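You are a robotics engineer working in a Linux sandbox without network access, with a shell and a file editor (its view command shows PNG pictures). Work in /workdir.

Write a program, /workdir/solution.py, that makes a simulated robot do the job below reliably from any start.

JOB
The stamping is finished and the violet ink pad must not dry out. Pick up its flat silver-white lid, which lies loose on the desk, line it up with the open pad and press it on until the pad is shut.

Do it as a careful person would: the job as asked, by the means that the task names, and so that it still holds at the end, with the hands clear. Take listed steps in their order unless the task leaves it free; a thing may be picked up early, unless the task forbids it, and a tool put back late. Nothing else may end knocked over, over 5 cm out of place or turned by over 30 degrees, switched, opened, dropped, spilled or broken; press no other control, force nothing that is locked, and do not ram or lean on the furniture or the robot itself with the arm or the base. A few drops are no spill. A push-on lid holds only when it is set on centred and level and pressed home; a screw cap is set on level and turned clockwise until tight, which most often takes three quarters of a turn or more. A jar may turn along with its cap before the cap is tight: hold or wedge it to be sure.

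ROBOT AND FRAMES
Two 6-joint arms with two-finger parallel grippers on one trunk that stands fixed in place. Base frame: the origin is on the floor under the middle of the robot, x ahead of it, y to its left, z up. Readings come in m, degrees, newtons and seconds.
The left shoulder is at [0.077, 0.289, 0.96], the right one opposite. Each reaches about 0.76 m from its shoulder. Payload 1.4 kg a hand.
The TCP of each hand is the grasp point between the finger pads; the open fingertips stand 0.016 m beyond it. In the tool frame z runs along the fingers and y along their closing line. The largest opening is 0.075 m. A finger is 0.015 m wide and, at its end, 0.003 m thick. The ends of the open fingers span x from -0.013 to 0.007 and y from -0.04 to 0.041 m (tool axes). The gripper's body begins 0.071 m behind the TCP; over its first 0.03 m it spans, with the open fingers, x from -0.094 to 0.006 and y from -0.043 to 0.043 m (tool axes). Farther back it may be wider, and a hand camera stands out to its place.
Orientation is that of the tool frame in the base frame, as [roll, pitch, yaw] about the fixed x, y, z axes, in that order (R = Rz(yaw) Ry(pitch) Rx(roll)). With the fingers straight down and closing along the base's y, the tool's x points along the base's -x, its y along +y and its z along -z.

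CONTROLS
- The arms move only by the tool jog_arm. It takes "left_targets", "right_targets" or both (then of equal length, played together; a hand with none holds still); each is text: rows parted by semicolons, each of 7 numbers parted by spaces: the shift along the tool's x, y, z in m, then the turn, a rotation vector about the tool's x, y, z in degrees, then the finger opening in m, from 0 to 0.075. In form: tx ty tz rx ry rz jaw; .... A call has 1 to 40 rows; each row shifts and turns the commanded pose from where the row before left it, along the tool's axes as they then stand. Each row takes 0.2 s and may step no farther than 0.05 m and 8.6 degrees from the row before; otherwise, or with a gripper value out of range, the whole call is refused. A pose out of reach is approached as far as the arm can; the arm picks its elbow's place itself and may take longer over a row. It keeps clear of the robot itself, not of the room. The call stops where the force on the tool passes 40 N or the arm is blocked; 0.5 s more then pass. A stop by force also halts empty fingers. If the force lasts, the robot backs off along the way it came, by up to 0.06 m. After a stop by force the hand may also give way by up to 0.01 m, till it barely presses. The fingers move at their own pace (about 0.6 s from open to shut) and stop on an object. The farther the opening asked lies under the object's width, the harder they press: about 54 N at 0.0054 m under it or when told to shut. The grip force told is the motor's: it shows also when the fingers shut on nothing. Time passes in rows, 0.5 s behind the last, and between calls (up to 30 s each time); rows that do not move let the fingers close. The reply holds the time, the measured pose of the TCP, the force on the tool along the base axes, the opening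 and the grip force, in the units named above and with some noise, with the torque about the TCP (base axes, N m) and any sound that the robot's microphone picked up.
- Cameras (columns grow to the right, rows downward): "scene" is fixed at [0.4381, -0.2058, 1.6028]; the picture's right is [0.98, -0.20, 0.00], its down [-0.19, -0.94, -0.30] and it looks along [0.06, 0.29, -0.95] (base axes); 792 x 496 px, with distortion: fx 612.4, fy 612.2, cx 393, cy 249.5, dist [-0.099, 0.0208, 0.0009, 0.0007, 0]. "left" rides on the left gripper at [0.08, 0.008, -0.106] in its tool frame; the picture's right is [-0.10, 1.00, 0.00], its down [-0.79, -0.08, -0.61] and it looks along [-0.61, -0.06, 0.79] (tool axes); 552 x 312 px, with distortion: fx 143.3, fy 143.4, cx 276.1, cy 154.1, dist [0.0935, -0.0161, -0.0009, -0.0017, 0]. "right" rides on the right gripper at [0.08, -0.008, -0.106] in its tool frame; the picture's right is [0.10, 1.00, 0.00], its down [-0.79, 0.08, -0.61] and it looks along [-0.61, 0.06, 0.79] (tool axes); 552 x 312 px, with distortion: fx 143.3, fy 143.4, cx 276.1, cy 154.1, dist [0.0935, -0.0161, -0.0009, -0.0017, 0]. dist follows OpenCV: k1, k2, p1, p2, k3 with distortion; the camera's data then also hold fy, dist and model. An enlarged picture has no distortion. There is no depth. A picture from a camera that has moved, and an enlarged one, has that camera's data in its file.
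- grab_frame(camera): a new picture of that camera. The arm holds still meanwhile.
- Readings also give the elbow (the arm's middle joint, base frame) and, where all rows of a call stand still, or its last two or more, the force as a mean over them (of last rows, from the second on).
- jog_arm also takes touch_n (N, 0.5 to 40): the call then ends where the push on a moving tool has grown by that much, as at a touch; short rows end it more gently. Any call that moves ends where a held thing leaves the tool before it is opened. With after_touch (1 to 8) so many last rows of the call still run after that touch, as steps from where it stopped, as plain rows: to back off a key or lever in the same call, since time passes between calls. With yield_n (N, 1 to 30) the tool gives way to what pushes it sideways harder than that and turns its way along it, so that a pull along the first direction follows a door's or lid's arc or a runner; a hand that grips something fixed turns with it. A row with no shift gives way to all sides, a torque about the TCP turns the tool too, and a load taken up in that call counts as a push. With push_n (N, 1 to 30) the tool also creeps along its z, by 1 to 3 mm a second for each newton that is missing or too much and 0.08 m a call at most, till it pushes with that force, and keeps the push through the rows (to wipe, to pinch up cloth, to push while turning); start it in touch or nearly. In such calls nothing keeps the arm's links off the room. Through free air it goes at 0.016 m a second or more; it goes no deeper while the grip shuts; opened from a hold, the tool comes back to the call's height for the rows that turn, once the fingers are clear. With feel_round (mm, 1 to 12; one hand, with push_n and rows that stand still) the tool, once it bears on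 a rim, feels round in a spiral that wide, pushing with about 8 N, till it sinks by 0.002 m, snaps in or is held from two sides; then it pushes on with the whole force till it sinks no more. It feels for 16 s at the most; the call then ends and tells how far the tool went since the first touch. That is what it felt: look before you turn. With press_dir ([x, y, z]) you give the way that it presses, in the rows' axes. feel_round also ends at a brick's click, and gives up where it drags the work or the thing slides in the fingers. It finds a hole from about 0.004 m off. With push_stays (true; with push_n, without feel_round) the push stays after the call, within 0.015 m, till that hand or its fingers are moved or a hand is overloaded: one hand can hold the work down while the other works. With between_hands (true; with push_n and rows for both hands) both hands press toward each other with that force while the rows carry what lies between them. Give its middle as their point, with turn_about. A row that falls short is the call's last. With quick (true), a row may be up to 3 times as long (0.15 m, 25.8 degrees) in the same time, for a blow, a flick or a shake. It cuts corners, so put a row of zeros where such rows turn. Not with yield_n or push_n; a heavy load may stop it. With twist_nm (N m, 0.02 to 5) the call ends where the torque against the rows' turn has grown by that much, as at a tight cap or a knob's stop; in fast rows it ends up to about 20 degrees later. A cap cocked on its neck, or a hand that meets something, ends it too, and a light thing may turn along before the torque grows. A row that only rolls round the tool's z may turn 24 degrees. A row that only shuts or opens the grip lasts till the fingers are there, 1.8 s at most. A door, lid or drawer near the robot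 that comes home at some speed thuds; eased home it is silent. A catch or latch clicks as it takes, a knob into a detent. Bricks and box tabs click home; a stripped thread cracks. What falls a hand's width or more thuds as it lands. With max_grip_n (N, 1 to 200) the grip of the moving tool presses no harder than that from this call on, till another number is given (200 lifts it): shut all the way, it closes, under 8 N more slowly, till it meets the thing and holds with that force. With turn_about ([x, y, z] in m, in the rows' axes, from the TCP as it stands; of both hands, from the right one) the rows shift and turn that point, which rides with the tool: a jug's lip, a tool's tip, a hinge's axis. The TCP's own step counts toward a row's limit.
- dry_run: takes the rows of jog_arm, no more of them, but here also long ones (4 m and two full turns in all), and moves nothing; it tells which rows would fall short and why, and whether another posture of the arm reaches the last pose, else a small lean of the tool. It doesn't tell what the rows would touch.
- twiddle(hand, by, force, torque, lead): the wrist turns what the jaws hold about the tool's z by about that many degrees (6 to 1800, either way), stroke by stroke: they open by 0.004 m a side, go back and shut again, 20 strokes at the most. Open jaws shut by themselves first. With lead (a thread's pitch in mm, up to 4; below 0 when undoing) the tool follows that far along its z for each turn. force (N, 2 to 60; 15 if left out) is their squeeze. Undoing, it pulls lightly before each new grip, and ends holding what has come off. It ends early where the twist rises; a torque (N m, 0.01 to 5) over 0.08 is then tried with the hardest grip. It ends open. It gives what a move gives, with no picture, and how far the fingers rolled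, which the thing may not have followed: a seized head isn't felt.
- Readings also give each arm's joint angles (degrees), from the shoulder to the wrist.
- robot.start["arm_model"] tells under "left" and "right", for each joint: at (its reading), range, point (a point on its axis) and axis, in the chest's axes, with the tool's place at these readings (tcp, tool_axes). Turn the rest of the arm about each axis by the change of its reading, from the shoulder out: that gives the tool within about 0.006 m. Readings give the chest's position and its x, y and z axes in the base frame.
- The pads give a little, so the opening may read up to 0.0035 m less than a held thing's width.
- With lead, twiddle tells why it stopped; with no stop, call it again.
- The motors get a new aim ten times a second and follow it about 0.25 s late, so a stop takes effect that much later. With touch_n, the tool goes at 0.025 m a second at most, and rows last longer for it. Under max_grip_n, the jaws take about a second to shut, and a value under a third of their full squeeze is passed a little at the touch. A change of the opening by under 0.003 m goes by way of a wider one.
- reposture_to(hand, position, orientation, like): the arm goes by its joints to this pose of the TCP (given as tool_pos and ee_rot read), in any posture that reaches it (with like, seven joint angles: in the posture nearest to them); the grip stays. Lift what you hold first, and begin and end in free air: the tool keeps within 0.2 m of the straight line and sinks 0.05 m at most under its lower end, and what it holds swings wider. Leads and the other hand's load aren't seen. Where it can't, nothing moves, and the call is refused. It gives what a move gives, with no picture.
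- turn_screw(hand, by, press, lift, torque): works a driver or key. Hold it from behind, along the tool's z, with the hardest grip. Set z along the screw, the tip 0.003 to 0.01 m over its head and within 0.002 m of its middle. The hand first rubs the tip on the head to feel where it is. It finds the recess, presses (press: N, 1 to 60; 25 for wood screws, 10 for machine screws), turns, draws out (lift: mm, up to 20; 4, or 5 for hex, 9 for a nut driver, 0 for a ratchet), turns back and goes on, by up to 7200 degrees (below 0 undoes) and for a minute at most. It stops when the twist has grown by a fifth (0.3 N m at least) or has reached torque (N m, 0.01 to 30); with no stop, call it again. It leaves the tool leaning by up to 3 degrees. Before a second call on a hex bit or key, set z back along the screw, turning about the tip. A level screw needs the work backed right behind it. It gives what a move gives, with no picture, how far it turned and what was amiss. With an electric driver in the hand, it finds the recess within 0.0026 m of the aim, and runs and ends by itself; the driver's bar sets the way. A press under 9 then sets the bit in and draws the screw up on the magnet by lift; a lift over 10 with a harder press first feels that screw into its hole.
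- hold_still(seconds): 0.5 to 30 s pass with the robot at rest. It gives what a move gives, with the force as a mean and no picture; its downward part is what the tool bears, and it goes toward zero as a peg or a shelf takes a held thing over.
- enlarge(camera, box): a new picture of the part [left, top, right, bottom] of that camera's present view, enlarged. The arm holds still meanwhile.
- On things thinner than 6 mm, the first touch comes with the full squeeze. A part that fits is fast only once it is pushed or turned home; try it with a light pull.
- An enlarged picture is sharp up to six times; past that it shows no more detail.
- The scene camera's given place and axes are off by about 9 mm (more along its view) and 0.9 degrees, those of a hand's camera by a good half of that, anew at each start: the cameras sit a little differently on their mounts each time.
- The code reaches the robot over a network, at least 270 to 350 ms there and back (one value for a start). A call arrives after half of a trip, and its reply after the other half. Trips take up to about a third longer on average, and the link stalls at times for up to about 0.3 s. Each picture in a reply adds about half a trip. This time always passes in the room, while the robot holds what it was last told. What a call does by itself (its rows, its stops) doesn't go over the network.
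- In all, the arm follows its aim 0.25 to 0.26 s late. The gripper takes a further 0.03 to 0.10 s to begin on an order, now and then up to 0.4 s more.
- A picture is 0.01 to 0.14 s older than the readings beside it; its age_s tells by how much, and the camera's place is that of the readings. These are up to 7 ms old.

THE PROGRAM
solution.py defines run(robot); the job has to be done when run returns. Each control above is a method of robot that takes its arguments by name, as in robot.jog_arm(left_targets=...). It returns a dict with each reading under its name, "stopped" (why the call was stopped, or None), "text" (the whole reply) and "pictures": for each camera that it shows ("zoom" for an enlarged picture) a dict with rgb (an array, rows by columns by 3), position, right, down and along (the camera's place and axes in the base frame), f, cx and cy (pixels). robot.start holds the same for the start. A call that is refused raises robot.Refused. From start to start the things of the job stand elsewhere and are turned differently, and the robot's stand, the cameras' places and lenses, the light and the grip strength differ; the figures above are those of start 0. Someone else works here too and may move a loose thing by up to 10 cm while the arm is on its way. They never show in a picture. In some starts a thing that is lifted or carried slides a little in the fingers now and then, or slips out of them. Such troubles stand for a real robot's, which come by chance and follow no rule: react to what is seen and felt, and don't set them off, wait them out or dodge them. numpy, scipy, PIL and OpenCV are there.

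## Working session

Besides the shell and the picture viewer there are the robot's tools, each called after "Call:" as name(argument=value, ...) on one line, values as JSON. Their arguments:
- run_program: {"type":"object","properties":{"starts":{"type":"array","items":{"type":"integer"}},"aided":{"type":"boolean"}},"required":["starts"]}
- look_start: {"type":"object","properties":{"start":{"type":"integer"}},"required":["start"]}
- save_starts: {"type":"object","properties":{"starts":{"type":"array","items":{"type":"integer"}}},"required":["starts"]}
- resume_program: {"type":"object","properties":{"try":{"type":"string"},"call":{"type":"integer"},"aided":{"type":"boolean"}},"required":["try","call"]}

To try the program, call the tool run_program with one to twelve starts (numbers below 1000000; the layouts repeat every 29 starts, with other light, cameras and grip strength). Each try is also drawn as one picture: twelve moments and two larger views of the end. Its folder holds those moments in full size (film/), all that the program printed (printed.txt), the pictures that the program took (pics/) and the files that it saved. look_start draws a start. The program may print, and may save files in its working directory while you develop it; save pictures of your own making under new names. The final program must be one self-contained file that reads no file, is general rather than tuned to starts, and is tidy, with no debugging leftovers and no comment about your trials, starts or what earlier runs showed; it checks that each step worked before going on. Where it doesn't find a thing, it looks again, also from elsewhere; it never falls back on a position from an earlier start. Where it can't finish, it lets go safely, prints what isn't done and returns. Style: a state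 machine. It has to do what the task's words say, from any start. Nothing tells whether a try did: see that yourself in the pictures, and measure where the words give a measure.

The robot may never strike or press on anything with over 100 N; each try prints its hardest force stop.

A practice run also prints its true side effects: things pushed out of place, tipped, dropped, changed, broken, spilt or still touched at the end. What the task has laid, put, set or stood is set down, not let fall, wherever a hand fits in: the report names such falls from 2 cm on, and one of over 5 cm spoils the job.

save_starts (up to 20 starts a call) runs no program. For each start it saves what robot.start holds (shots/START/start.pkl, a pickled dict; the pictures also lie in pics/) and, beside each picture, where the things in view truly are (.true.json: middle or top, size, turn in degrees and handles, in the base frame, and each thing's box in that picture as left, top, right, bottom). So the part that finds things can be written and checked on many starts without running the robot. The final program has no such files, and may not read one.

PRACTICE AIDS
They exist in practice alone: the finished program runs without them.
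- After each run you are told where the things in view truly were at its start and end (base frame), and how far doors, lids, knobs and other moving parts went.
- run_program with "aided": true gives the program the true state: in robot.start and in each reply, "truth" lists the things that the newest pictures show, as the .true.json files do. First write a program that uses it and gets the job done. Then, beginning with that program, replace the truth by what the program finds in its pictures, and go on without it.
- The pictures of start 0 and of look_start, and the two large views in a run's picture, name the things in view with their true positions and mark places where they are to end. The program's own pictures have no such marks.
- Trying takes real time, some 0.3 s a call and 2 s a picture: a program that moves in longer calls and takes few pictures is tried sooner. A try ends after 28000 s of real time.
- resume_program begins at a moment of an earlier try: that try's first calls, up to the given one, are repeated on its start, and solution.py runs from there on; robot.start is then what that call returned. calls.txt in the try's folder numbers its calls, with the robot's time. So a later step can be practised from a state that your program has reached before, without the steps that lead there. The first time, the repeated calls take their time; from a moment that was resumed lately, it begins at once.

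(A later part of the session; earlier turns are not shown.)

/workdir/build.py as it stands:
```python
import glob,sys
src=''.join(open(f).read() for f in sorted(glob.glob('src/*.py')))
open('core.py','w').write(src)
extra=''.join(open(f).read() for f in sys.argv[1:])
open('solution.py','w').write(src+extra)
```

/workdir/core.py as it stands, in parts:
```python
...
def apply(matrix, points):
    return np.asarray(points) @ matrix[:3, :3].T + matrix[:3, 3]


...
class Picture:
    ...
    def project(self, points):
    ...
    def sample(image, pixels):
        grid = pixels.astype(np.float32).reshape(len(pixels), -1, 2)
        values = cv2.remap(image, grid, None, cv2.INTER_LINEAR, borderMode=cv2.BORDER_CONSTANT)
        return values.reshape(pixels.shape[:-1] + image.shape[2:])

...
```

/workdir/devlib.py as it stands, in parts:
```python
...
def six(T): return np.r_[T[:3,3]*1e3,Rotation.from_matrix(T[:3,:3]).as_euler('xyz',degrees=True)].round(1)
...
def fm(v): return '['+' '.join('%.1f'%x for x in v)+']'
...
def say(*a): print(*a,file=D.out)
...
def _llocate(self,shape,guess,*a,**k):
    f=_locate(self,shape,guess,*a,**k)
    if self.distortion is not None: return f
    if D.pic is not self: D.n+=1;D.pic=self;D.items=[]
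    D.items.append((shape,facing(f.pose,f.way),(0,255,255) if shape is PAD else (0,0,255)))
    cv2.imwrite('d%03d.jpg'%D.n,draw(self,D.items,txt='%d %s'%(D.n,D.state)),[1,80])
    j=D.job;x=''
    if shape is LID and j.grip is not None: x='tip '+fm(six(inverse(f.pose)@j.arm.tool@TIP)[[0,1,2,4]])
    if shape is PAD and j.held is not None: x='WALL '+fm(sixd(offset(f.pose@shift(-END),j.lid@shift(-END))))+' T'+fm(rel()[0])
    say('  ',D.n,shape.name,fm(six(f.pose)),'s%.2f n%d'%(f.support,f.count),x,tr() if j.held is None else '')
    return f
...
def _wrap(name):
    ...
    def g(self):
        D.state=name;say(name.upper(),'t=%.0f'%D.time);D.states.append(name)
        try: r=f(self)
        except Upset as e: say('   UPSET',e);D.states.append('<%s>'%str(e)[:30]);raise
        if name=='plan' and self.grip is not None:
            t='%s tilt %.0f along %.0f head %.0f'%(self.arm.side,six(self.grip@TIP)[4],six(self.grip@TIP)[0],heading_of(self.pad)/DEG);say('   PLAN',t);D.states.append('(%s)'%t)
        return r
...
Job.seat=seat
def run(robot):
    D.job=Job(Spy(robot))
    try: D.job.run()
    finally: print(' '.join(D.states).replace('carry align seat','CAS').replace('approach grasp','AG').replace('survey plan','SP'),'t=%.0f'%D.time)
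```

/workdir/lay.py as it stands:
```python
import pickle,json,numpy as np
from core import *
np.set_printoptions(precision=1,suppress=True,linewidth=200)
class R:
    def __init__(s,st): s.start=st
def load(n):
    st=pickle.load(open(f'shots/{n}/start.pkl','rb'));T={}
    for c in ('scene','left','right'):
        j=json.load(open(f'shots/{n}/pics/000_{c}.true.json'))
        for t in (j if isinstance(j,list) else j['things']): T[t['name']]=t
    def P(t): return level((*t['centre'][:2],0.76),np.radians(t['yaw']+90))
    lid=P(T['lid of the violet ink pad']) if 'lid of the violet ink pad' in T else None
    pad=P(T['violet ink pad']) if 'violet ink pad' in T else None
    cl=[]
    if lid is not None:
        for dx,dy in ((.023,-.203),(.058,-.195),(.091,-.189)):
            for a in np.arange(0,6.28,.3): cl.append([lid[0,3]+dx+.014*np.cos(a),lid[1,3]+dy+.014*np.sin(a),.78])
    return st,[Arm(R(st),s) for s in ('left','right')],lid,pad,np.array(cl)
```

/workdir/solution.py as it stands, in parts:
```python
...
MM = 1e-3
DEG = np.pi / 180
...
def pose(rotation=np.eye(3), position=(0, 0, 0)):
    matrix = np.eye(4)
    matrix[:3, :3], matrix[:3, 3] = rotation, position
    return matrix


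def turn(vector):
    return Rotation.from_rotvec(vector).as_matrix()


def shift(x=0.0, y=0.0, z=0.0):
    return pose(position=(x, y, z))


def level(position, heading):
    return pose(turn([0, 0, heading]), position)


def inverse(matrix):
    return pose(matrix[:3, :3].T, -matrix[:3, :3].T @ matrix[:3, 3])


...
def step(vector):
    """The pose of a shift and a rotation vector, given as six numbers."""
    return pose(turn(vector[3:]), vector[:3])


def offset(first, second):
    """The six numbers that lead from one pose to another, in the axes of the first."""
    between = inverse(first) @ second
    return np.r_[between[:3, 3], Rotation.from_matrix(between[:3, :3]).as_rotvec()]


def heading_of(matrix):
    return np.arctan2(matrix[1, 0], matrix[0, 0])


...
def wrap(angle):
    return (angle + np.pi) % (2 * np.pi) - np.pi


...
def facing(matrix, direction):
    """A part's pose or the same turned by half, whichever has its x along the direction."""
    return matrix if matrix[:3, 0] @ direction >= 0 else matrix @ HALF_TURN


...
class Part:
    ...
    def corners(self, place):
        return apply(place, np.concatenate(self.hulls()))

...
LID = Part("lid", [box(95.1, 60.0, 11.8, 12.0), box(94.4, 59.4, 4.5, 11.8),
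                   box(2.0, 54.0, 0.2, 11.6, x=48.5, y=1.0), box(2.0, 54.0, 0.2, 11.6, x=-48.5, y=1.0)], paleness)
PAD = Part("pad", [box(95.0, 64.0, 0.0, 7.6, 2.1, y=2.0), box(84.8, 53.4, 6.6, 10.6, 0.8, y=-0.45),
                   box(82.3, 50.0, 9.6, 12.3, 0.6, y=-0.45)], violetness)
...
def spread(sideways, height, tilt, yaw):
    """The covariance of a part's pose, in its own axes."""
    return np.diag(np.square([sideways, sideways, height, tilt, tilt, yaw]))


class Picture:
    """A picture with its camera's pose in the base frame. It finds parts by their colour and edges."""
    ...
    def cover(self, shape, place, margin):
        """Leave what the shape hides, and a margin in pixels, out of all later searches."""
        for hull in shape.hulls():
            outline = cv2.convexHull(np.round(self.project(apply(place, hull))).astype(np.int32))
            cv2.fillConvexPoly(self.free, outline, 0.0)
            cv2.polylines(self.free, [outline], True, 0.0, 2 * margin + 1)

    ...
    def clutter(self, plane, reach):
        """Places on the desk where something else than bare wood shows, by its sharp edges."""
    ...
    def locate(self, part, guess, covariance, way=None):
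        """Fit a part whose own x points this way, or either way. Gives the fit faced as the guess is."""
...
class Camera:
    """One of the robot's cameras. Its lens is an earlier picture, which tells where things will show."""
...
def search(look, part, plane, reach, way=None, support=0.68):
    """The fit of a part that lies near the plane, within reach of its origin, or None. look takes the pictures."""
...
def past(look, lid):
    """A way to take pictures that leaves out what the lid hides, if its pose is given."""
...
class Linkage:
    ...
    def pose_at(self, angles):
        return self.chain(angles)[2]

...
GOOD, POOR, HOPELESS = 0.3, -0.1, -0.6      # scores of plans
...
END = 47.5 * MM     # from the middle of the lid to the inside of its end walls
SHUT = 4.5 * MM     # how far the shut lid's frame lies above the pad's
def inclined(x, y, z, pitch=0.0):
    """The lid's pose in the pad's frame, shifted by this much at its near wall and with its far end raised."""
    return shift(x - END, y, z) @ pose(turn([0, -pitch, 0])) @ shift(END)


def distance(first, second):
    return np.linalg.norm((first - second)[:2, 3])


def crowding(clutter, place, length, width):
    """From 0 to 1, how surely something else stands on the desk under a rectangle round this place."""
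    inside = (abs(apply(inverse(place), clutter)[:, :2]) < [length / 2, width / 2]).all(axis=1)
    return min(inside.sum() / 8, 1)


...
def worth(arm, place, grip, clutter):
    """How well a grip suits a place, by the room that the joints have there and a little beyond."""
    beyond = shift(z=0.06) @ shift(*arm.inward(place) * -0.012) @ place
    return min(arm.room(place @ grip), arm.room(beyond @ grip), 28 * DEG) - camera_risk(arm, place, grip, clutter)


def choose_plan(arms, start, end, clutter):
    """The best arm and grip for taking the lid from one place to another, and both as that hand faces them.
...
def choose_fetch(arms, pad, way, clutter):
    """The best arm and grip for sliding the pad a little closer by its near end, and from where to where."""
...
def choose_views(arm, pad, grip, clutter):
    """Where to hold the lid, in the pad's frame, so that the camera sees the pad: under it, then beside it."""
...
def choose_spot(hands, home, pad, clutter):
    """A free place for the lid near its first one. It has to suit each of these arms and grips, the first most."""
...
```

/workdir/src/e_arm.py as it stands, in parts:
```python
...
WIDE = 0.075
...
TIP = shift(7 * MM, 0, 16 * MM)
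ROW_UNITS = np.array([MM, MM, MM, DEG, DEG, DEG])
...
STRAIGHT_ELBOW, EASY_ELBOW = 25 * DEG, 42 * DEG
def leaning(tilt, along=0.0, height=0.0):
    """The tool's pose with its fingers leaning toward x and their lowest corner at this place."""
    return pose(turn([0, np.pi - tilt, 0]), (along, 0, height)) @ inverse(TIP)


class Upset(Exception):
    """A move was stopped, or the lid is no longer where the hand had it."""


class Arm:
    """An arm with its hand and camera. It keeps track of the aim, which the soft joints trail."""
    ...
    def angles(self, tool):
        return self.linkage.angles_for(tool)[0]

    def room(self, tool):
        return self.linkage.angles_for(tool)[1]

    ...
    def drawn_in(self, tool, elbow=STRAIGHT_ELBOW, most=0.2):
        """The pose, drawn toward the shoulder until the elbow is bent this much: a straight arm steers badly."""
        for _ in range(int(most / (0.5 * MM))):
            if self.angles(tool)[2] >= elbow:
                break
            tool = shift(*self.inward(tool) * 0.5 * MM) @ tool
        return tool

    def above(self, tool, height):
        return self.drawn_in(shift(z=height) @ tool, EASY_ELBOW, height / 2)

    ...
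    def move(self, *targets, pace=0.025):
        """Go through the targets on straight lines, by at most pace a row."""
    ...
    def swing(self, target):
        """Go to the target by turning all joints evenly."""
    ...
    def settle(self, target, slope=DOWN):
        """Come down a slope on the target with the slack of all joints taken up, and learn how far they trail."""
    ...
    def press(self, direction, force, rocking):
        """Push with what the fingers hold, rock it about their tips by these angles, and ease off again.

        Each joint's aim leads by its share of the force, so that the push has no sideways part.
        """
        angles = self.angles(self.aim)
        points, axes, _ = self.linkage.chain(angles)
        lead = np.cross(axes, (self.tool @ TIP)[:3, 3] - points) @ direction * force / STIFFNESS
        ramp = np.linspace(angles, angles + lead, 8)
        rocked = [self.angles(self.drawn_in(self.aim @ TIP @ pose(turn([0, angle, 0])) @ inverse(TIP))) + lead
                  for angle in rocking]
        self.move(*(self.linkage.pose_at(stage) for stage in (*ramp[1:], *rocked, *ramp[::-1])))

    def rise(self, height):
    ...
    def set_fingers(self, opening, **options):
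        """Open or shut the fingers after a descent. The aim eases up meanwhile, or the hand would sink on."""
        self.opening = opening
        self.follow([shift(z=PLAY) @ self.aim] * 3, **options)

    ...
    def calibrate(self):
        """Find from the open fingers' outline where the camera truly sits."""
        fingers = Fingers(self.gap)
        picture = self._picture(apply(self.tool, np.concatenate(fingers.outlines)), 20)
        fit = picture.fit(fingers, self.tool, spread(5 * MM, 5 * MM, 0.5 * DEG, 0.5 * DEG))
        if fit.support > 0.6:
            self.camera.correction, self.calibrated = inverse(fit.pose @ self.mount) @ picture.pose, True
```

```bash
cd /workdir && cat > src/g_job.py <<'E'


# ---------------------------------------------------------------- the job

DESK = level((0.52, 0.0, 0.76), 0)      # where to search; the cameras measure the true height
PARKS = {"left": level((0.19, 0.26, 0.98), -10 * DEG), "right": level((0.19, -0.28, 0.98), 5 * DEG)}
LOOKOUTS = {"left": level((0.47, 0.08, 0.87), -20 * DEG), "right": level((0.47, -0.08, 0.89), 20 * DEG)}
# The lid comes down a slope, a little short and with its near end a little low. So its near wall
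# passes the pad's end, and its far wall slides on the pad's ledge until it drops over the other end.
SLOPE = np.array([0.5, 0, -1])
PITCH = 1.5 * DEG
LANDING = np.array([-1.8, 0, 5.4]) * MM     # where the near wall is when the far one meets the ledge
SEAT = LANDING + SLOPE * 5 * MM
HOVER = inclined(*LANDING - SLOPE * 10 * MM, PITCH)
PRESSES = [(15, [0]), (20, np.array([0, 2, 4, 4, 2, 0, -1.5, -3, -3, -1.5]) * DEG)]     # newtons, and rocking
MOST_VISITS = 14


class Job:
    """The state machine. Each state is a method that gives the next one.

    lid and pad are the parts' poses as last seen, with x pointing the way the hand faces them.
    """

    def __init__(self, robot):
        self.robot = robot
        self.arms = [Arm(robot, side) for side in PARKS]
        self.overhead = Camera(robot, "scene")
        self.bias = np.eye(4)           # from what the overhead camera tells to what the hand's camera finds
        self.arm = self.arms[0]
        self.lid = self.pad = self.home = self.clutter = None
        self.pad_way = None             # where the pad's own x points: its tray is off its middle
        self.chosen = self.errand = None        # the plan, and what it is for: "fetch", "relay" or "shut"
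        self.held = None                # the lid's pose in the tool frame, while the hand holds it
        self.fetched = False
        self.visits = Counter()

    def run(self):
        state = self.survey
        while state:
            self.visits[state.__name__] += 1
            if self.visits[state.__name__] > MOST_VISITS:
                state = self.withdraw
            try:
                state = state()
            except (Upset, self.robot.Refused):
                state = self.recover if state != self.withdraw else None
        print("The pad is shut." if self.arm.snapped else "Not done: the lid could not be pressed home on the pad.")

    # states

    def survey(self):
        """Find both parts from overhead, else with the hands' cameras, and see what else stands about."""
        self.park()
        lid = search(self.overhead.look, LID, DESK, 0.28)
        pad = search(past(self.overhead.look, lid and lid.pose), PAD, DESK, 0.28)
        picture = self.overhead.look()
        for arm in self.arms:
            if lid is None or pad is None:
                self.arm = arm
                arm.swing(LOOKOUTS[arm.side] @ leaning(15 * DEG))
                arm.calibrate()
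                lid = lid or search(arm.look, LID, DESK, 0.28)
                pad = pad or search(past(arm.look, lid and lid.pose), PAD, DESK, 0.28)
                self.park()
        if pad:
            self.pad, self.pad_way = self.on_desk(pad.pose), pad.way
        if lid is None or self.pad is None:
            return self.survey
        self.lid = self.on_desk(lid.pose)
        self.home = self.lid if self.home is None else self.home
        picture.pose = self.bias @ picture.pose
        picture.cover(LID, self.lid, 9)
        picture.cover(PAD, self.pad, 9)
        self.clutter = picture.clutter(self.bias @ DESK, 0.28)
        return self.plan

    def plan(self):
        """Choose the arm and the grip. A far pad has to come closer first, a far lid to go from arm to arm."""
        at_lid, direct, at_pad = (choose_plan(self.arms, *places, self.clutter)
                                  for places in ((self.lid, self.lid), (self.lid, self.pad), (self.pad, self.pad)))
        if at_pad.score < POOR and not self.fetched:
            self.errand, self.chosen = "fetch", choose_fetch(self.arms, self.pad, self.pad_way, self.clutter)
            self.pad = self.chosen.start
        else:
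            relay = direct.score < min(POOR, at_pad.score - 0.1)
            self.errand, self.chosen = ("relay", at_lid) if relay else ("shut", direct)
            self.lid, self.pad = self.chosen.start, facing(self.pad, self.chosen.end[:3, 0])
        if self.chosen.score < HOPELESS:
            return self.withdraw
        if self.chosen.arm is not self.arm:
            self.park([self.arm])
        self.arm = self.chosen.arm
        return self.approach

    def approach(self):
        """Find the part to be gripped with the hand's camera. That tells what the overhead one is off by."""
        arm, plan = self.arm, self.chosen
        part, way = (PAD, self.pad_way) if self.errand == "fetch" else (LID, None)
        arm.swing(arm.above(plan.start @ plan.grip, 0.11))
        arm.move(arm.above(plan.start @ plan.grip, 0.065))
        arm.calibrate()
        fit = search(arm.look, part, plan.start, 0.1, way, support=0.58)
        if fit is None or not arm.calibrated or distance(fit.pose, plan.start) > 0.04:
            self.bias = np.eye(4)
            return self.recover
        error, found = shift(*(fit.pose - plan.start)[:3, 3]), facing(fit.pose, plan.start[:3, 0])
        self.bias = error @ self.bias
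        self.lid, self.pad = (found, error @ self.pad) if part is LID else (error @ self.lid, found)
        if plan.score < GOOD and self.visits["approach"] == 1:
            return self.plan
        return self.grasp if part is LID else self.fetch

    def fetch(self):
        """Take the pad by its near end and slide it a little closer, raising the camera on the way."""
        arm, plan = self.arm, self.chosen
        arm.opening = WIDE
        self.pad = self.straddle(PAD, self.pad)
        arm.set_fingers(0.0, max_grip_n=20)
        if arm.gap > 0.055:
            self.fetched = True
            end = self.pad @ inverse(plan.start) @ plan.end
            arm.move(rocked(end @ inverse(self.pad) @ arm.tool, 6 * DEG), pace=0.004)
            self.pad, self.pad_way = end, (end @ inverse(self.pad))[:3, :3] @ self.pad_way
        arm.set_fingers(WIDE)
        arm.rise(0.04)
        return self.survey

    def grasp(self):
        """Grip the lid by its long sides, see that it sits well in the fingers, and lift it."""
        arm = self.arm
        arm.opening = 0.071
        self.lid = self.straddle(LID, self.lid)
        arm.set_fingers(0.0, max_grip_n=40)
        self.held = inverse(arm.tool) @ self.lid
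        self.watch_lid()
        if not self.well_held():
            self.let_go()
            return self.grasp
        arm.rise(0.03)
        self.watch_lid()
        return self.put_back if self.errand == "relay" else self.carry

    def carry(self):
        """Hold the lid over the pad and find the pad under it. If it isn't there, look from the sides."""
        if not self.well_held() or self.arm.room(self.pad @ inverse(self.held)) < 3 * DEG:
            return self.put_back
        views = choose_views(self.arm, self.pad, inverse(self.held), self.clutter)
        for view in views:
            self.fly(self.pad @ view)
            self.watch_lid()
            pad = search(past(self.arm.look, self.lid), PAD, self.pad, 0.18, self.pad_way)
            if pad:
                moved = distance(pad.pose, self.pad) > 0.03
                self.pad, self.pad_way = facing(pad.pose, self.pad[:3, 0]), pad.way
                if moved:
                    suits = worth(self.arm, self.pad, inverse(self.held), self.clutter) > 0
                    return self.carry if suits else self.put_back
                self.fly(self.pad @ views[0])
                return self.align
        return self.put_back

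    def align(self):
        """Measure the pad from close by, then hover low over it until the lid is in line."""
        for _ in range(2):
            pad = self.hover(shift(z=0.027), spread(8 * MM, 8 * MM, 1.2 * DEG, 2 * DEG))
            if pad is None:
                return self.carry
            self.pad = pad
        for _ in range(10):
            pad = self.hover(HOVER, spread(0.8 * MM, 0.8 * MM, 0.3 * DEG, 0.5 * DEG))
            if pad is None or not self.well_held():
                return self.carry
            if (abs(offset(pad @ HOVER, self.lid)) < np.array([2.0, 0.7, 3.0, 0.7, 0.6, 0.7]) * ROW_UNITS).all():
                break
        self.pad = pad
        return self.seat

    def seat(self):
        """Slide the lid into its place and press until it snaps home."""
        arm = self.arm
        x, _, z = (inverse(self.pad @ shift(-END)) @ self.lid @ shift(-END))[:3, 3]
        back = inverse(self.pad @ inclined(x, 0, z, PITCH)) @ arm.aim
        arm.move(*(self.pad @ inclined(*place, PITCH) @ back for place in (LANDING, SEAT)), pace=0.002)
        for force, rocking in PRESSES:
            if offset(self.pad, arm.tool @ self.held)[2] < SHUT + 6 * MM:
                arm.press(-self.pad[:3, 2], force, rocking)
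            if arm.snapped:
                return self.release
        arm.rise(0.025)
        self.watch_lid()
        return self.carry

    def release(self):
        """Let go, and see that the lid stays down and level on the pad."""
        self.let_go()
        picture = self.watch_lid(PAD.corners(self.pad))
        picture.cover(LID, self.lid, 2)
        pad = picture.locate(PAD, self.lid @ shift(z=-SHUT), spread(3 * MM, 3 * MM, 2 * DEG, DEG), self.pad_way)
        way = offset(pad.pose, self.lid)
        if pad.support > 0.6 and (way[2] > SHUT + 4 * MM or np.hypot(*way[3:5]) > 4 * DEG):
            self.arm.snapped = False
            return self.survey
        return self.withdraw

    def put_back(self):
        """Lay the lid on the desk again, clear of the pad, to begin afresh."""
        self.lay_down()
        return self.survey

    def recover(self):
        """After something unforeseen: draw back, and begin afresh."""
        if self.arm.snapped:
            return self.withdraw
        if not self.holding():
            self.held = None
            self.arm.set_fingers(WIDE)
        self.arm.rise(0.02)
        return self.put_back if self.holding() else self.survey

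    def withdraw(self):
        """Leave the lid on the pad if that is shut, else on the desk, and take the hands away."""
        if self.holding() and self.arm.snapped:
            self.let_go()
        elif self.holding():
            self.lay_down()
        self.park()

    # steps that the states share

    def on_desk(self, place):
        return self.bias @ level((*place[:2, 3], DESK[2, 3]), heading_of(place))

    def holding(self):
        return self.held is not None and 0.054 < self.arm.gap < 0.064

    def well_held(self):
        """Whether the lid sits in the fingers as planned, near enough to set it on."""
        miss = offset(self.chosen.grip @ TIP, inverse(self.held) @ TIP)
        x, _, z = (inverse(self.held) @ TIP)[:3, 3]
        return 5 * MM < z < 10.3 * MM and -38 * MM < x < 5 * MM and np.linalg.norm(miss[3:]) < 8 * DEG

    def park(self, arms=None):
        for arm in arms or self.arms:
            arm.opening = WIDE
            rise = DESK[2, 3] + 0.13 - arm.aim[2, 3]
            if rise > 0:
                arm.move(arm.above(arm.aim, rise))
            arm.swing(PARKS[arm.side] @ leaning(0))

    def straddle(self, part, place):
        """Come down step by step with a finger on each long side of a part. Gives its pose as last seen."""
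        arm, grip = self.arm, self.chosen.grip
        for height in (0.05, 0.025, 0.002, 0, 0, 0, 0):
            arm.settle(arm.above(place @ grip, height))
            place, _ = self.watch(part, place)
            miss = (inverse(place) @ arm.tool @ TIP - grip @ TIP)[:3, 3]
            if (abs(miss) < np.array([3, 3, 1]) * MM).all():
                break
        return place

    def fly(self, place):
        """Carry the lid to a place: low, so that it could not fall far, unless something stands in the way."""
        arm = self.arm
        end = arm.drawn_in(place @ inverse(self.held), EASY_ELBOW, 0.02)
        start = shift(z=max(end[2, 3] - arm.aim[2, 3], 0)) @ arm.aim
        way = [start @ step(offset(start, end) * share) for share in np.linspace(0, 1, 9)]
        if any(crowding(self.clutter, tool @ self.held, 0.11, 0.08) == 1 for tool in way[1:-1]):
            arm.move(*(shift(z=0.022) @ tool for tool in (start, end)), end, pace=0.015)
        else:
            arm.move(start, end, pace=0.015)

    def hover(self, place, doubt):
        """Hold the lid at a place in the pad's frame and measure both. Gives the pad's pose, if it is still there."""
        self.arm.settle(self.pad @ place @ inverse(self.held), self.pad[:3, :3] @ SLOPE)
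        picture = self.watch_lid(PAD.corners(self.pad))
        picture.cover(LID, self.lid, 2)
        fit = picture.locate(PAD, self.pad, doubt, self.pad_way)
        return fit.pose if fit.support > 0.35 or fit.count < 8 else None

    def lay_down(self):
        grip = inverse(self.held)
        hands = [(self.arm, grip), choose_plan(self.arms, self.pad, self.pad, self.clutter)[:2]]
        place = choose_spot(hands, self.home, self.pad, self.clutter)
        self.fly(shift(z=0.035) @ place)
        self.arm.move(shift(z=-0.008) @ place @ grip, pace=0.004)
        self.let_go()

    def let_go(self):
        """Open the fingers without leaning on anything, and rise."""
        arm = self.arm
        self.lid, self.held = arm.tool @ self.held, None
        arm.set_fingers(WIDE)
        arm.rise(0.04)

    def watch(self, part, guess, others=()):
        """Measure a part anew, in a picture that also shows these other points. Gives its pose and the picture."""
        picture = self.arm.look([*part.corners(guess), *others])
        for doubt in (1, 9):
            fit = picture.locate(part, guess, spread(3 * MM, 3 * MM, 2 * DEG, DEG) * doubt,
                                 self.pad_way if part is PAD else None)
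            if fit.support > 0.55:
                return fit.pose, picture
        raise Upset(f"the {part.name} is not where it was")

    def watch_lid(self, others=()):
        """Measure the lid anew, held or lying. Gives the picture."""
        arm = self.arm
        if self.held is not None:
            if not self.holding():
                raise Upset("the lid is not in the hand")
            self.lid = arm.tool @ self.held
        self.lid, picture = self.watch(LID, self.lid, others)
        self.held = None if self.held is None else inverse(arm.tool) @ self.lid
        return picture


def run(robot):
    Job(robot).run()
E
python3 - <<'E'
def sub(path,a,b):
    s=open(path).read();assert s.count(a)==1,(path,a,s.count(a));open(path,'w').write(s.replace(a,b))
p='/workdir/src/e_arm.py'
sub(p,'''class Upset(Exception):
    """A move was stopped, or the lid is no longer where the hand had it."""''','''def rocked(tool, angle):
    """The tool's pose, turned about the fingertips so that it leans less by this angle."""
    return tool @ TIP @ pose(turn([0, angle, 0])) @ inverse(TIP)


class Upset(Exception):
    """A move was stopped, or a part is no longer where the hand had it."""''')
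sub(p,'''        rocked = [self.angles(self.drawn_in(self.aim @ TIP @ pose(turn([0, angle, 0])) @ inverse(TIP))) + lead
                  for angle in rocking]
        self.move(*(self.linkage.pose_at(stage) for stage in (*ramp[1:], *rocked, *ramp[::-1])))
''','''        full = [self.angles(self.drawn_in(rocked(self.aim, angle))) + lead for angle in rocking]
        self.move(*(self.linkage.pose_at(stage) for stage in (*ramp[1:], *full, *ramp[::-1])))
''')
p='/workdir/devlib.py'
sub(p,"if shape is LID and j.grip is not None: x=","if (shape is LID or j.errand=='fetch') and j.chosen is not None: x=")
sub(p,'''        if name=='plan' and self.grip is not None:
            t='%s tilt %.0f along %.0f head %.0f'%(self.arm.side,six(self.grip@TIP)[4],six(self.grip@TIP)[0],heading_of(self.pad)/DEG)''','''        if name=='plan':
            c=self.chosen;t='%s %s t%.0f a%.0f h%.0f s%.2f'%(self.errand,c.arm.side,six(c.grip@TIP)[4],six(c.grip@TIP)[0],heading_of(c.end)/DEG,c.score)''')
sub(p,'''def run(robot):''','''_set=Arm.set_fingers
def _lset(self,*a,**k):
    _set(self,*a,**k);say('   FINGERS gap %.1f room %.0f F'%(self.gap*1e3,self.room(self.tool)/DEG),fm(self.force))
Arm.set_fingers=_lset
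def run(robot):''')
E
python3 build.py devlib.py && python3 -c "import ast;ast.parse(open('/workdir/solution.py').read())" && cat > t52.py <<'E'
from lay import *
import sys
bad=0
for n in range(40):
    st,arms,lid,pad,cl=load(n)
    if lid is None or pad is None: print(n,'no truth');continue
    P=Picture(st['pictures']['scene'])
    def look(points=None):
        q=copy(P);q.free=np.ones_like(P.free);return q
    l=search(look,LID,DESK,0.28,support=0.5);p=search(past(look,l and l.pose),PAD,DESK,0.28,support=0.5)
    def d(f,T): return 'None' if f is None else '%s h%4.0f s%.2f n%d'%(((f.pose-T)[:3,3]*1e3).round(),np.degrees(wrap(np.arctan2(f.way[1],f.way[0])-heading_of(T))),f.support,f.count)
    print(n,d(l,lid),'|',d(p,pad))
E
python3 t52.py
```

```text
0 [19.  0. -3.] h   0 s0.81 n268 | [18. -6. 22.] h  -1 s0.80 n98
1 [  8.  -6. -11.] h  -0 s0.85 n240 | [ 4. -7. -4.] h  -0 s0.80 n98
2 [ 18. -10.  14.] h-179 s0.76 n264 | [18. -8. 21.] h   1 s0.83 n98
3 [-21.  24. -21.] h   0 s0.85 n242 | [-22.  23.  -9.] h   0 s0.74 n98
4 [-12. -10.  -4.] h   0 s0.83 n217 | [-15.  -9.   5.] h   0 s0.80 n98
5 [-14.  -1.  -7.] h   0 s0.84 n242 | [-15.   2.  -0.] h   1 s0.82 n98
6 [  1. -20. -10.] h  -0 s0.85 n217 | [  1. -21.  -7.] h   1 s0.79 n98
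7 [  7.   1. -13.] h   0 s0.72 n241 | [ 10.   2. -12.] h  -0 s0.62 n98
8 [-9.  6. -1.] h  -0 s0.87 n241 | [-12.   8.   8.] h   0 s0.76 n98
9 [13. -6. -6.] h  -1 s0.59 n217 | [10. -4.  1.] h  -1 s0.75 n98
10 [12. -1. -3.] h 179 s0.75 n217 | [11. -5.  0.] h  -1 s0.72 n98
11 [ 1. 11.  0.] h   0 s0.73 n217 | [-4. 13. 18.] h  -0 s0.77 n98
12 [ 23.   5. -15.] h  -1 s0.85 n242 | [20.  3. -7.] h  -0 s0.78 n98
13 [ 4.  8. -2.] h   0 s0.75 n242 | [2. 7. 2.] h  -0 s0.79 n98
14 [-12.   1. -26.] h  -0 s0.83 n266 | [-15.  -2. -16.] h   0 s0.78 n98
15 [-1. -1. -5.] h  -1 s0.68 n216 | [-2. -0. -2.] h  -1 s0.79 n98
16 [-1. -1. -9.] h-180 s0.78 n264 | [-4.  1. -0.] h   0 s0.75 n98
17 [ -5.   1. -23.] h   0 s0.85 n266 | [ -9.  -2. -11.] h   0 s0.76 n98
18 [ 12.  -3. -17.] h-179 s0.58 n221 | [ 12.  -0. -10.] h  -1 s0.72 n98
19 [ 15. -12. -10.] h-179 s0.65 n266 | [ 11. -13.   2.] h   0 s0.74 n98
20 [ 15.  -2. -16.] h  -1 s0.87 n265 | [ 9.  1. -7.] h  -1 s0.79 n98
21 [ 6. -1. -1.] h  -0 s0.81 n265 | [-1. -5. 20.] h  -0 s0.75 n98
22 [ 14. -13. -11.] h   0 s0.84 n242 | [ 12. -11.  -3.] h   0 s0.79 n98
23 [19. -4. -3.] h   1 s0.87 n289 | [12. -6. 12.] h   0 s0.77 n98
24 [ -4. -28. -23.] h 180 s0.59 n241 | [ -6. -27. -16.] h   0 s0.76 n98
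25 [ -3.   7. -19.] h 180 s0.85 n267 | [-7.  4. -9.] h  -0 s0.79 n98
26 [ 4. -9.  3.] h   0 s0.82 n267 | [ 3. -9. 13.] h   0 s0.81 n98
27 [11. -4.  4.] h   1 s0.75 n237 | [12. -1. 17.] h   1 s0.81 n98
28 [  4.   4. -13.] h  -0 s0.82 n268 | [  3.   6. -10.] h   0 s0.79 n98
29 [ 20.   6. -17.] h  -1 s0.84 n267 | [16.  3. -6.] h  -2 s0.84 n98
30 [ 14.  19. -20.] h   1 s0.84 n267 | [ 13.  15. -15.] h   1 s0.77 n98
31 [-16.  14. -12.] h  -1 s0.81 n241 | [-16.  16. -11.] h   0 s0.80 n98
32 [ -73. -282.    4.] h -83 s0.61 n265 | [ 13. -11.  -2.] h   0 s0.71 n98
33 [  9. -10.  -8.] h  -1 s0.85 n266 | [  6. -12.  -6.] h  -1 s0.71 n98
34 [-13.   9.  -3.] h   1 s0.84 n265 | [-12.  11.  -2.] h   1 s0.79 n98
35 [ 6. -0. -7.] h   1 s0.84 n266 | [ 0. -5. 11.] h   1 s0.77 n98
36 [23. 12. -7.] h   0 s0.83 n269 | [21.  8. 14.] h   0 s0.79 n98
37 [  3. -12.  -7.] h  -0 s0.84 n239 | [  3. -11.  -5.] h   0 s0.85 n98
38 [ -5. -10.   3.] h   0 s0.85 n264 | [-4. -9.  5.] h   1 s0.75 n98
39 [  3. -12.  -1.] h  -0 s0.82 n243 | [ -1. -15.  19.] h   0 s0.75 n98
```

Call:
run_program(starts=[0,17,7,14], aided=true)

```text
start 0: the program ran to its end; ended at 38 s after 15 calls; force stops 0; side effects: none; picture: runs/021_start0/film.png
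truly, at the start (base frame, m): violet ink pad middle [0.657, -0.058, 0.766], turned 33.0 degrees; lid of the violet ink pad middle [0.53, 0.03, 0.766], turned -90.0 degrees; teal smile stamp middle [0.553, -0.173, 0.782], turned -90.0 degrees; pink wink stamp middle [0.588, -0.165, 0.782], turned -50.0 degrees; half stamped sheet middle [0.573, -0.291, 0.76], its own corners [[0.413, -0.205, 0.76], [0.439, -0.414, 0.76], [0.734, -0.377, 0.76], [0.708, -0.169, 0.761]], 100% lying open; cream heart stamp middle [0.621, -0.159, 0.782], turned -100.0 degrees; cover of the cream stamp middle [0.621, -0.159, 0.763], turned -100.0 degrees
truly, at the end (base frame, m): violet ink pad middle [0.657, -0.058, 0.766], turned 33.0 degrees; teal smile stamp middle [0.553, -0.173, 0.782], turned -90.0 degrees; cover of the teal stamp middle [0.553, -0.173, 0.763], turned -90.0 degrees; half stamped sheet middle [0.573, -0.291, 0.76], its own corners [[0.413, -0.205, 0.76], [0.439, -0.414, 0.76], [0.734, -0.377, 0.76], [0.708, -0.169, 0.761]], 100% lying open
Not done: the lid could not be pressed home on the pad.
SP (fetch left t50 a-41 h-38 s-0.35) approach plan (fetch left t45 a-41 h-37 s-0.62) withdraw t=38

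start 17: the program ran to its end; ended at 158 s after 74 calls; force stops 0; side effects: none; picture: runs/021_start17/film.png
truly, at the start (base frame, m): violet ink pad middle [0.595, -0.026, 0.766], turned -88.0 degrees; lid of the violet ink pad middle [0.48, 0.08, 0.766], turned -90.0 degrees; teal smile stamp middle [0.503, -0.123, 0.782], turned -90.0 degrees; cover of the teal stamp middle [0.503, -0.123, 0.763], turned -90.0 degrees; pink wink stamp middle [0.538, -0.115, 0.782], turned -50.0 degrees; cover of the pink stamp middle [0.538, -0.115, 0.763], turned -50.0 degrees; half stamped sheet middle [0.523, -0.241, 0.76], its own corners [[0.363, -0.155, 0.76], [0.389, -0.364, 0.76], [0.684, -0.327, 0.76], [0.658, -0.119, 0.761]], 100% lying open; cream heart stamp middle [0.571, -0.109, 0.782], turned -100.0 degrees; cover of the cream stamp middle [0.571, -0.109, 0.763], turned -100.0 degrees
truly, at the end (base frame, m): violet ink pad middle [0.596, -0.024, 0.766], turned -88.0 degrees; half stamped sheet middle [0.523, -0.241, 0.76], its own corners [[0.363, -0.155, 0.76], [0.389, -0.364, 0.76], [0.684, -0.327, 0.76], [0.658, -0.119, 0.761]], 100% lying open; teal smile stamp middle [0.503, -0.123, 0.782], turned -90.0 degrees; cover of the teal stamp middle [0.503, -0.123, 0.763], turned -90.0 degrees; pink wink stamp middle [0.538, -0.115, 0.782], turned -50.0 degrees; cover of the pink stamp middle [0.538, -0.115, 0.763], turned -50.0 degrees
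The pad is shut.
SP (shut right t39 a-5 h2 s0.40) AG CAS CAS <snap> release withdraw t=158

start 7: the program ran to its end; ended at 125 s after 56 calls; force stops 0; side effects: none; picture: runs/021_start7/film.png
truly, at the start (base frame, m): violet ink pad middle [0.418, -0.048, 0.766], turned 28.0 degrees; teal smile stamp middle [0.503, -0.123, 0.782], turned -90.0 degrees; pink wink stamp middle [0.538, -0.115, 0.782], turned -50.0 degrees; lid of the violet ink pad middle [0.48, 0.08, 0.766], turned -90.0 degrees; cream heart stamp middle [0.571, -0.109, 0.782], turned -100.0 degrees; half stamped sheet middle [0.523, -0.241, 0.76], its own corners [[0.363, -0.155, 0.76], [0.389, -0.364, 0.76], [0.684, -0.327, 0.76], [0.658, -0.119, 0.761]], 100% lying open
truly, at the end (base frame, m): violet ink pad middle [0.419, -0.05, 0.766], turned 29.0 degrees; lid of the violet ink pad middle [0.421, -0.049, 0.77], turned -150.0 degrees; half stamped sheet middle [0.523, -0.241, 0.76], its own corners [[0.363, -0.155, 0.76], [0.389, -0.364, 0.76], [0.684, -0.327, 0.76], [0.658, -0.119, 0.761]], 100% lying open; teal smile stamp middle [0.503, -0.123, 0.782], turned -90.0 degrees; cover of the teal stamp middle [0.503, -0.123, 0.763], turned -90.0 degrees; pink wink stamp middle [0.538, -0.115, 0.782], turned -50.0 degrees; cover of the pink stamp middle [0.538, -0.115, 0.763], turned -50.0 degrees
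The pad is shut.
SP (shut left t30 a-5 h-62 s0.44) AG CAS <snap> release withdraw t=125

start 14: the program ran to its end; ended at 108 s after 50 calls; force stops 0; side effects: none; picture: runs/021_start14/film.png
truly, at the start (base frame, m): violet ink pad middle [0.539, -0.027, 0.766], turned -50.0 degrees; teal smile stamp middle [0.503, -0.123, 0.782], turned -90.0 degrees; cover of the teal stamp middle [0.503, -0.123, 0.763], turned -90.0 degrees; pink wink stamp middle [0.538, -0.115, 0.782], turned -50.0 degrees; half stamped sheet middle [0.523, -0.241, 0.76], its own corners [[0.363, -0.155, 0.76], [0.389, -0.364, 0.76], [0.684, -0.327, 0.76], [0.658, -0.119, 0.761]], 100% lying open; cream heart stamp middle [0.571, -0.109, 0.782], turned -100.0 degrees; lid of the violet ink pad middle [0.48, 0.08, 0.766], turned -90.0 degrees
truly, at the end (base frame, m): violet ink pad middle [0.543, -0.026, 0.766], turned -50.0 degrees; half stamped sheet middle [0.523, -0.241, 0.76], its own corners [[0.363, -0.155, 0.76], [0.389, -0.364, 0.76], [0.684, -0.327, 0.76], [0.658, -0.119, 0.761]], 100% lying open; teal smile stamp middle [0.503, -0.123, 0.782], turned -90.0 degrees; cover of the teal stamp middle [0.503, -0.123, 0.763], turned -90.0 degrees; pink wink stamp middle [0.538, -0.115, 0.782], turned -50.0 degrees; cover of the pink stamp middle [0.538, -0.115, 0.763], turned -50.0 degrees
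The pad is shut.
SP (shut right t33 a-5 h41 s0.35) AG CAS <snap> release withdraw t=108
```

```bash
cd /workdir && cat runs/021_start0/log.txt; grep -h TRIAL runs/021_start{17,7,14}/log.txt; ls runs/021_start0 runs/021_start0/pics; sed -n '/RELEASE/,$p' runs/021_start{17,7,14}/log.txt | grep -A6 RELEASE
```

```text
SURVEY t=0
   1 lid [549.7 26.3 766.8 -1.0 -1.1 -0.5] s0.85 n268  vio(657 -58 766 y123 t0)
   2 pad [677.1 -63.4 776.1 -0.0 -1.0 -57.7] s0.91 n98  vio(657 -58 766 y123 t0)
PLAN t=4
   PLAN fetch left t50 a-41 h-38 s-0.35
APPROACH t=4
   CAL True [-1.3 5.2 2.9 -0.1 0.1 -0.1]
   3 pad [655.5 -60.0 758.4 -1.6 0.0 -57.4] s0.87 n103 tip [-49.6 3.3 74.0 49.5] vio(657 -58 766 y123 t0) lid(530 30 766 y0 t0)
PLAN t=26
   PLAN fetch left t45 a-41 h-37 s-0.62
WITHDRAW t=26
TRIAL tip7.3 | hov[-8.3 0.2 17.2 0.0 -1.2 0.1] T[-7.1 0.5 15.0 3.0] F2 p0 | down[5.5 3.6 9.2 -2.3] T[2.0 2.2 7.0 1.0] F2 p4 | fail[7.2 3.6 7.9 -2.3] T[1.9 1.2 6.0 2.0] F3 p6 | down[7.2 3.6 7.9 -2.3] T[1.9 1.2 6.0 2.0] F3 p6 | fail[7.5 3.1 7.0 -2.3] T[2.9 0.2 6.0 3.0] F1 p6
TRIAL tip6.3 | hov[-8.1 -0.2 16.4 -0.0 -1.4 -0.6] T[-8.0 1.4 16.0 2.0] F0 p0 | down[5.6 2.6 7.5 -2.2] T[0.0 2.3 9.0 3.0] F2 p7 | SNAP[4.0 1.3 3.3 -1.6] T[-0.1 -0.7 3.0 1.0] F2 p6
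TRIAL tip8.8 | hov[-7.5 -0.0 17.3 -0.2 -1.3 -0.1] T[-9.4 -0.7 19.0 3.0] F1 p0 | down[2.7 1.0 5.9 -1.8] T[-0.9 -1.8 8.0 3.0] F2 p1 | fail[4.8 2.7 4.5 -1.8] T[-0.8 0.4 7.0 2.0] F1 p3 | down[4.8 2.7 4.5 -1.8] T[-0.8 0.4 7.0 2.0] F1 p3 | SNAP[5.3 2.5 0.3 -2.1] T[0.1 -0.1 4.0 0.0] F0 p2
TRIAL tip7.3 | hov[-7.7 -0.6 16.9 0.1 -1.4 -0.0] T[-7.6 -0.5 16.0 0.0] F0 p0 | down[2.6 -0.5 5.8 -2.0] T[0.9 0.2 5.0 1.0] F2 p4 | SNAP[2.9 -0.6 4.5 -1.8] T[0.2 -0.5 4.0 0.0] F2 p4
runs/021_start0:
calls.txt
d001.jpg
d002.jpg
d003.jpg
film
film.png
log.txt
pics
printed.txt
solution.py

runs/021_start0/pics:
000_left.json
000_left.png
000_right.json
000_right.png
000_scene.json
000_scene.png
003_scene.json
003_scene.png
004_zoom.json
004_zoom.png
006_scene.json
006_scene.png
007_zoom.json
007_zoom.png
009_scene.json
009_scene.png
013_zoom.json
013_zoom.png
014_left.json
014_left.png
015_zoom.json
015_zoom.png
RELEASE t=147
   FINGERS gap 74.6 room 50 F [-1.6 -1.3 0.6]
   29 lid [597.9 -14.0 780.2 4.2 -3.2 2.4] s0.77 n242 tip [-9.8 -1.9 40.3 41.5] vio(596 -24 766 y2 t0) lid(596 -26 770 y2 t0)
   29 pad [597.7 -13.1 776.4 4.3 -3.0 2.3] s0.86 n5  vio(596 -24 766 y2 t0) lid(596 -26 770 y2 t0)
WITHDRAW t=150
SURVEY t=0
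   1 lid [491.2 81.1 735.6 -0.3 0.5 0.0] s0.86 n242  vio(418 -48 766 y118 t0) lid(480 80 766 y0 t0)
--
RELEASE t=114
   FINGERS gap 74.6 room 68 F [-5.0 3.7 0.1]
   21 lid [418.2 -46.2 759.4 -2.2 1.9 -61.3] s0.74 n242 tip [-10.5 -1.4 45.1 32.1] vio(419 -50 766 y119 t0) lid(421 -49 770 y-60 t0)
   21 pad [417.8 -46.5 755.2 -2.3 2.0 -61.2] s0.74 n3  vio(419 -50 766 y119 t0) lid(421 -49 770 y-60 t0)
WITHDRAW t=117
SURVEY t=0
   1 lid [468.8 80.3 733.2 -0.2 0.9 -0.3] s0.90 n267  vio(539 -27 766 y40 t0) lid(480 80 766 y0 t0)
--
RELEASE t=97
   FINGERS gap 74.7 room 56 F [-4.0 -1.9 1.0]
   18 lid [547.1 -17.9 769.8 0.1 -2.5 37.7] s0.78 n241 tip [-10.8 1.8 43.3 32.5] vio(543 -26 766 y40 t0) lid(545 -28 770 y40 t0)
   18 pad [546.9 -17.2 765.6 0.1 -2.4 37.6] s0.86 n4  vio(543 -26 766 y40 t0) lid(545 -28 770 y40 t0)
WITHDRAW t=100
```

```bash
cd /workdir && cat > t53.py <<'E'
from lay import *
from PIL import Image
d='runs/021_start0/pics/009_scene'
j=json.load(open(d+'.json'));j['rgb']=np.array(Image.open(d+'.png').convert('RGB'))
P=Picture(j)
lid=level((.5497,.0263,.76),np.radians(-.5));pad=level((.6771,-.0634,.76),np.radians(-57.7))
P.cover(LID,lid,9);P.cover(PAD,pad,9)
cl=P.clutter(DESK,.28)
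im=np.ascontiguousarray(j['rgb'][:,:,::-1]).copy();im=cv2.resize(im,None,fx=2,fy=2)
for u in P.project(cl): cv2.circle(im,tuple((u*2).astype(int).tolist()),2,(0,0,255),-1)
im[cv2.resize(cv2.morphologyEx(P.free,cv2.MORPH_GRADIENT,np.ones((2,2))),None,fx=2,fy=2)>0.4]=(0,255,0)
cv2.imwrite('mine/v53.png',im[:,500:1500])
E
python3 t53.py
```

```text
(no output)
```

View /workdir/mine/v53.png

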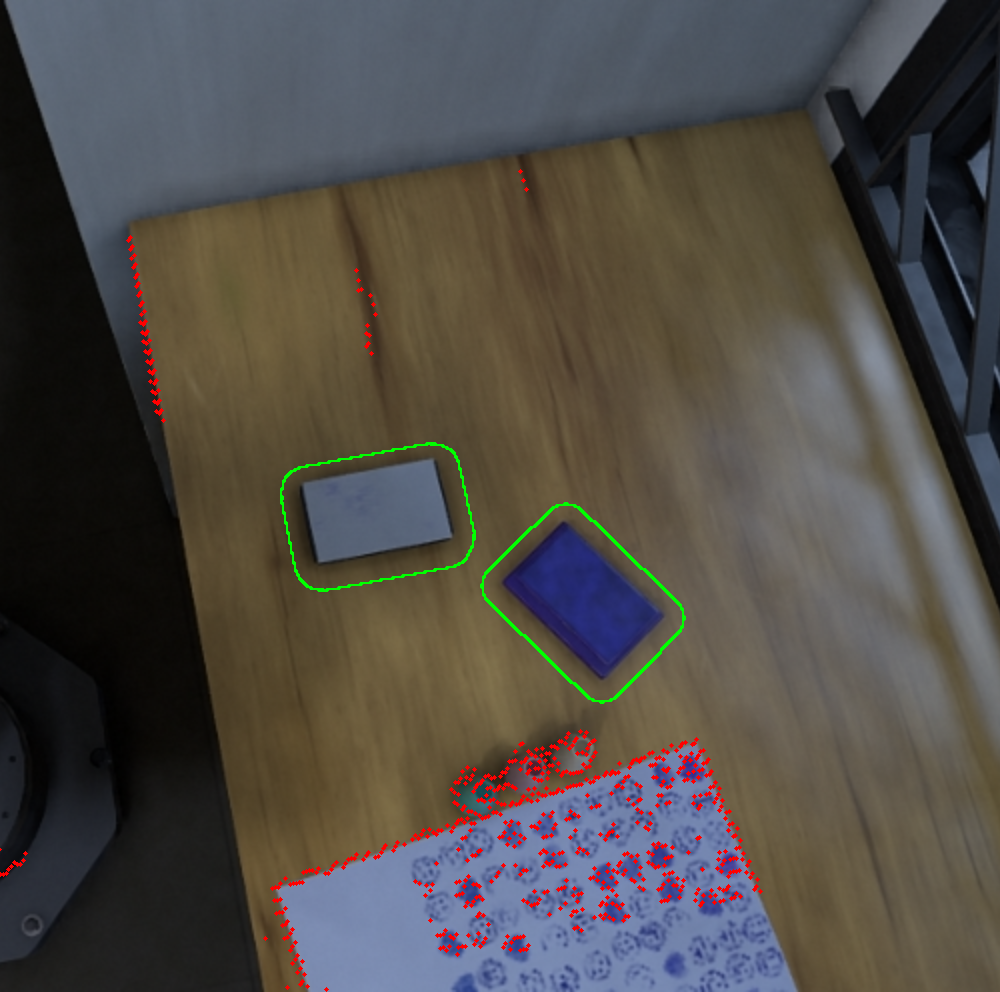

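```bash
cd /workdir && cat > t54.py <<'E'
from lay import *
def variants(P,plane,reach):
    ticks=np.arange(-reach,reach,2*MM)
    places=apply(plane,np.stack(np.meshgrid(ticks,ticks,[0.02],indexing='ij'),-1)[:,:,0]);px=P.project(places)
    shade=np.log(P.sample(P.rgb,px)+12)
    G=lambda a,k=3: cv2.morphologyEx(a,cv2.MORPH_GRADIENT,np.ones((k,k)))
    g=G(shade).max(axis=2);blue=shade[...,2]-shade[...,0]
    top=cv2.morphologyEx(blue,cv2.MORPH_TOPHAT,np.ones((25,25)))
    dark=np.uint8(shade[...,0]<np.percentile(shade[...,0],70)-0.9)
    off=cv2.dilate(cv2.erode(dark,np.ones((9,9))),np.ones((19,19)))>0
    ok=~off&(P.sample(P.free,px)>.99)
    V={'old':g>.26,'chroma.15':G(blue)>.15,'chroma.2':G(blue)>.2,'old&c.12':(g>.26)&(G(blue)>.12),'g.2&top.25':(g>.2)&(cv2.dilate(top,np.ones((5,5)))>.25),'g.26&top.25':(g>.26)&(cv2.dilate(top,np.ones((5,5)))>.25),'g.22&top.3':(g>.22)&(cv2.dilate(top,np.ones((5,5)))>.3)}
    return {k:places[v&ok][::4] for k,v in V.items()}
res={}
for n in range(40):
    st,arms,lid,pad,cl=load(n)
    P=Picture(st['pictures']['scene'])
    def look(points=None):
        q=copy(P);q.free=np.ones_like(P.free);return q
    p=P.locate(PAD,pad,spread(15*MM,10*MM,DEG,2*DEG));b=(p.pose-pad)[:3,3]*[1,1,0]
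    P.pose=shift(*-b)@P.pose
    P.cover(LID,lid,11);P.cover(PAD,pad,11)
    for k,c in variants(P,DESK,.28).items():
        r=c[:,:2]-lid[:2,3]
        s=[(np.linalg.norm(r-q,axis=1)<.02).sum() for q in ((.023,-.203),(.058,-.195),(.091,-.189))]
        f=((r[:,0]>-.07)&(r[:,0]<.2)&(r[:,1]>-.14)&(r[:,1]<.17)).sum()
        res.setdefault(k,[]).append(s+[f])
for k,v in res.items():
    v=np.array(v);print(k,'stamps min',v[:,:3].min(0),'p10',np.percentile(v[:,:3],10,axis=0),'med',np.median(v[:,:3],0),'false',np.sort(v[:,3])[::-1][:16])
E
python3 t54.py
```

```text
old stamps min [0 0 0] p10 [0. 0. 0.] med [46.5 39.  28.5] false [296 242 214 201 178 174 174 162 145 142 125 121 103  88  80  80]
chroma.15 stamps min [0 0 0] p10 [0. 0. 0.] med [40. 24. 22.] false [169 144 137 134 133 124 123 120 115 111 100  99  88  79  75  60]
chroma.2 stamps min [0 0 0] p10 [0. 0. 0.] med [34. 13. 14.] false [138 115 113 110 110 108 108 102  93  83  78  74  69  67  64  49]
old&c.12 stamps min [0 0 0] p10 [0. 0. 0.] med [40. 22. 15.] false [139 137 131 117 114 107 107  99  99  90  88  87  65  62  61  59]
g.2&top.25 stamps min [0 0 0] p10 [0. 0. 0.] med [47.5 21.  22.5] false [132  64  62  59  55  52  49  47  44  38  37  33  33  33  29  27]
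g.26&top.25 stamps min [0 0 0] p10 [0. 0. 0.] med [39.5 15.5 12.5] false [116  54  53  53  48  43  40  39  35  33  32  31  30  29  25  25]
g.22&top.3 stamps min [0 0 0] p10 [0. 0. 0.] med [43.5  8.   3.5] false [119  53  51  49  46  44  42  37  33  30  28  27  27  26  24  24]
```

```bash
cd /workdir && python3 - <<'E'
s=open('t54.py').read()
s=s.replace('''for n in range(40):
    st,arms,lid,pad,cl=load(n)
    P=Picture(st['pictures']['scene'])''','''import glob
from PIL import Image
seen=set()
for d in sorted(glob.glob('runs/0[12]*_start*'))[::-1]:
    n=int(d.split('start')[1]);fs=sorted(glob.glob(d+'/pics/00[3-9]_scene.png'))
    if n in seen or not fs: continue
    seen.add(n);st,arms,lid,pad,cl=load(n)
    j=json.load(open(fs[0][:-3]+'json'));j['rgb']=np.array(Image.open(fs[0]).convert('RGB'));P=Picture(j)''')
s+="print(len(seen))\n"
open('t54.py','w').write(s)
E
python3 t54.py
```

```text
old stamps min [45 38 18] p10 [47.8 39.9 24.8] med [53.  46.  34.5] false [16 12 10 10  9  9  9  9  9  8  7  6  5  5  5  4]
chroma.15 stamps min [46 17 12] p10 [48.  23.3 14.9] med [51.5 29.  26.5] false [0 0 0 0 0 0 0 0 0 0 0 0 0 0 0 0]
chroma.2 stamps min [37  9  4] p10 [39.8 10.9  8.7] med [42.5 19.5 17.5] false [0 0 0 0 0 0 0 0 0 0 0 0 0 0 0 0]
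old&c.12 stamps min [39 17 12] p10 [41.9 20.9 13. ] med [48.5 27.5 19. ] false [0 0 0 0 0 0 0 0 0 0 0 0 0 0 0 0]
g.2&top.25 stamps min [50  2  0] p10 [54. 12.  0.] med [61.  29.5 32. ] false [0 0 0 0 0 0 0 0 0 0 0 0 0 0 0 0]
g.26&top.25 stamps min [40  3  0] p10 [42.   6.6  0. ] med [50. 23. 21.] false [0 0 0 0 0 0 0 0 0 0 0 0 0 0 0 0]
g.22&top.3 stamps min [45  1  0] p10 [49.9  1.   0. ] med [56.5 17.5 13.5] false [0 0 0 0 0 0 0 0 0 0 0 0 0 0 0 0]
20
```

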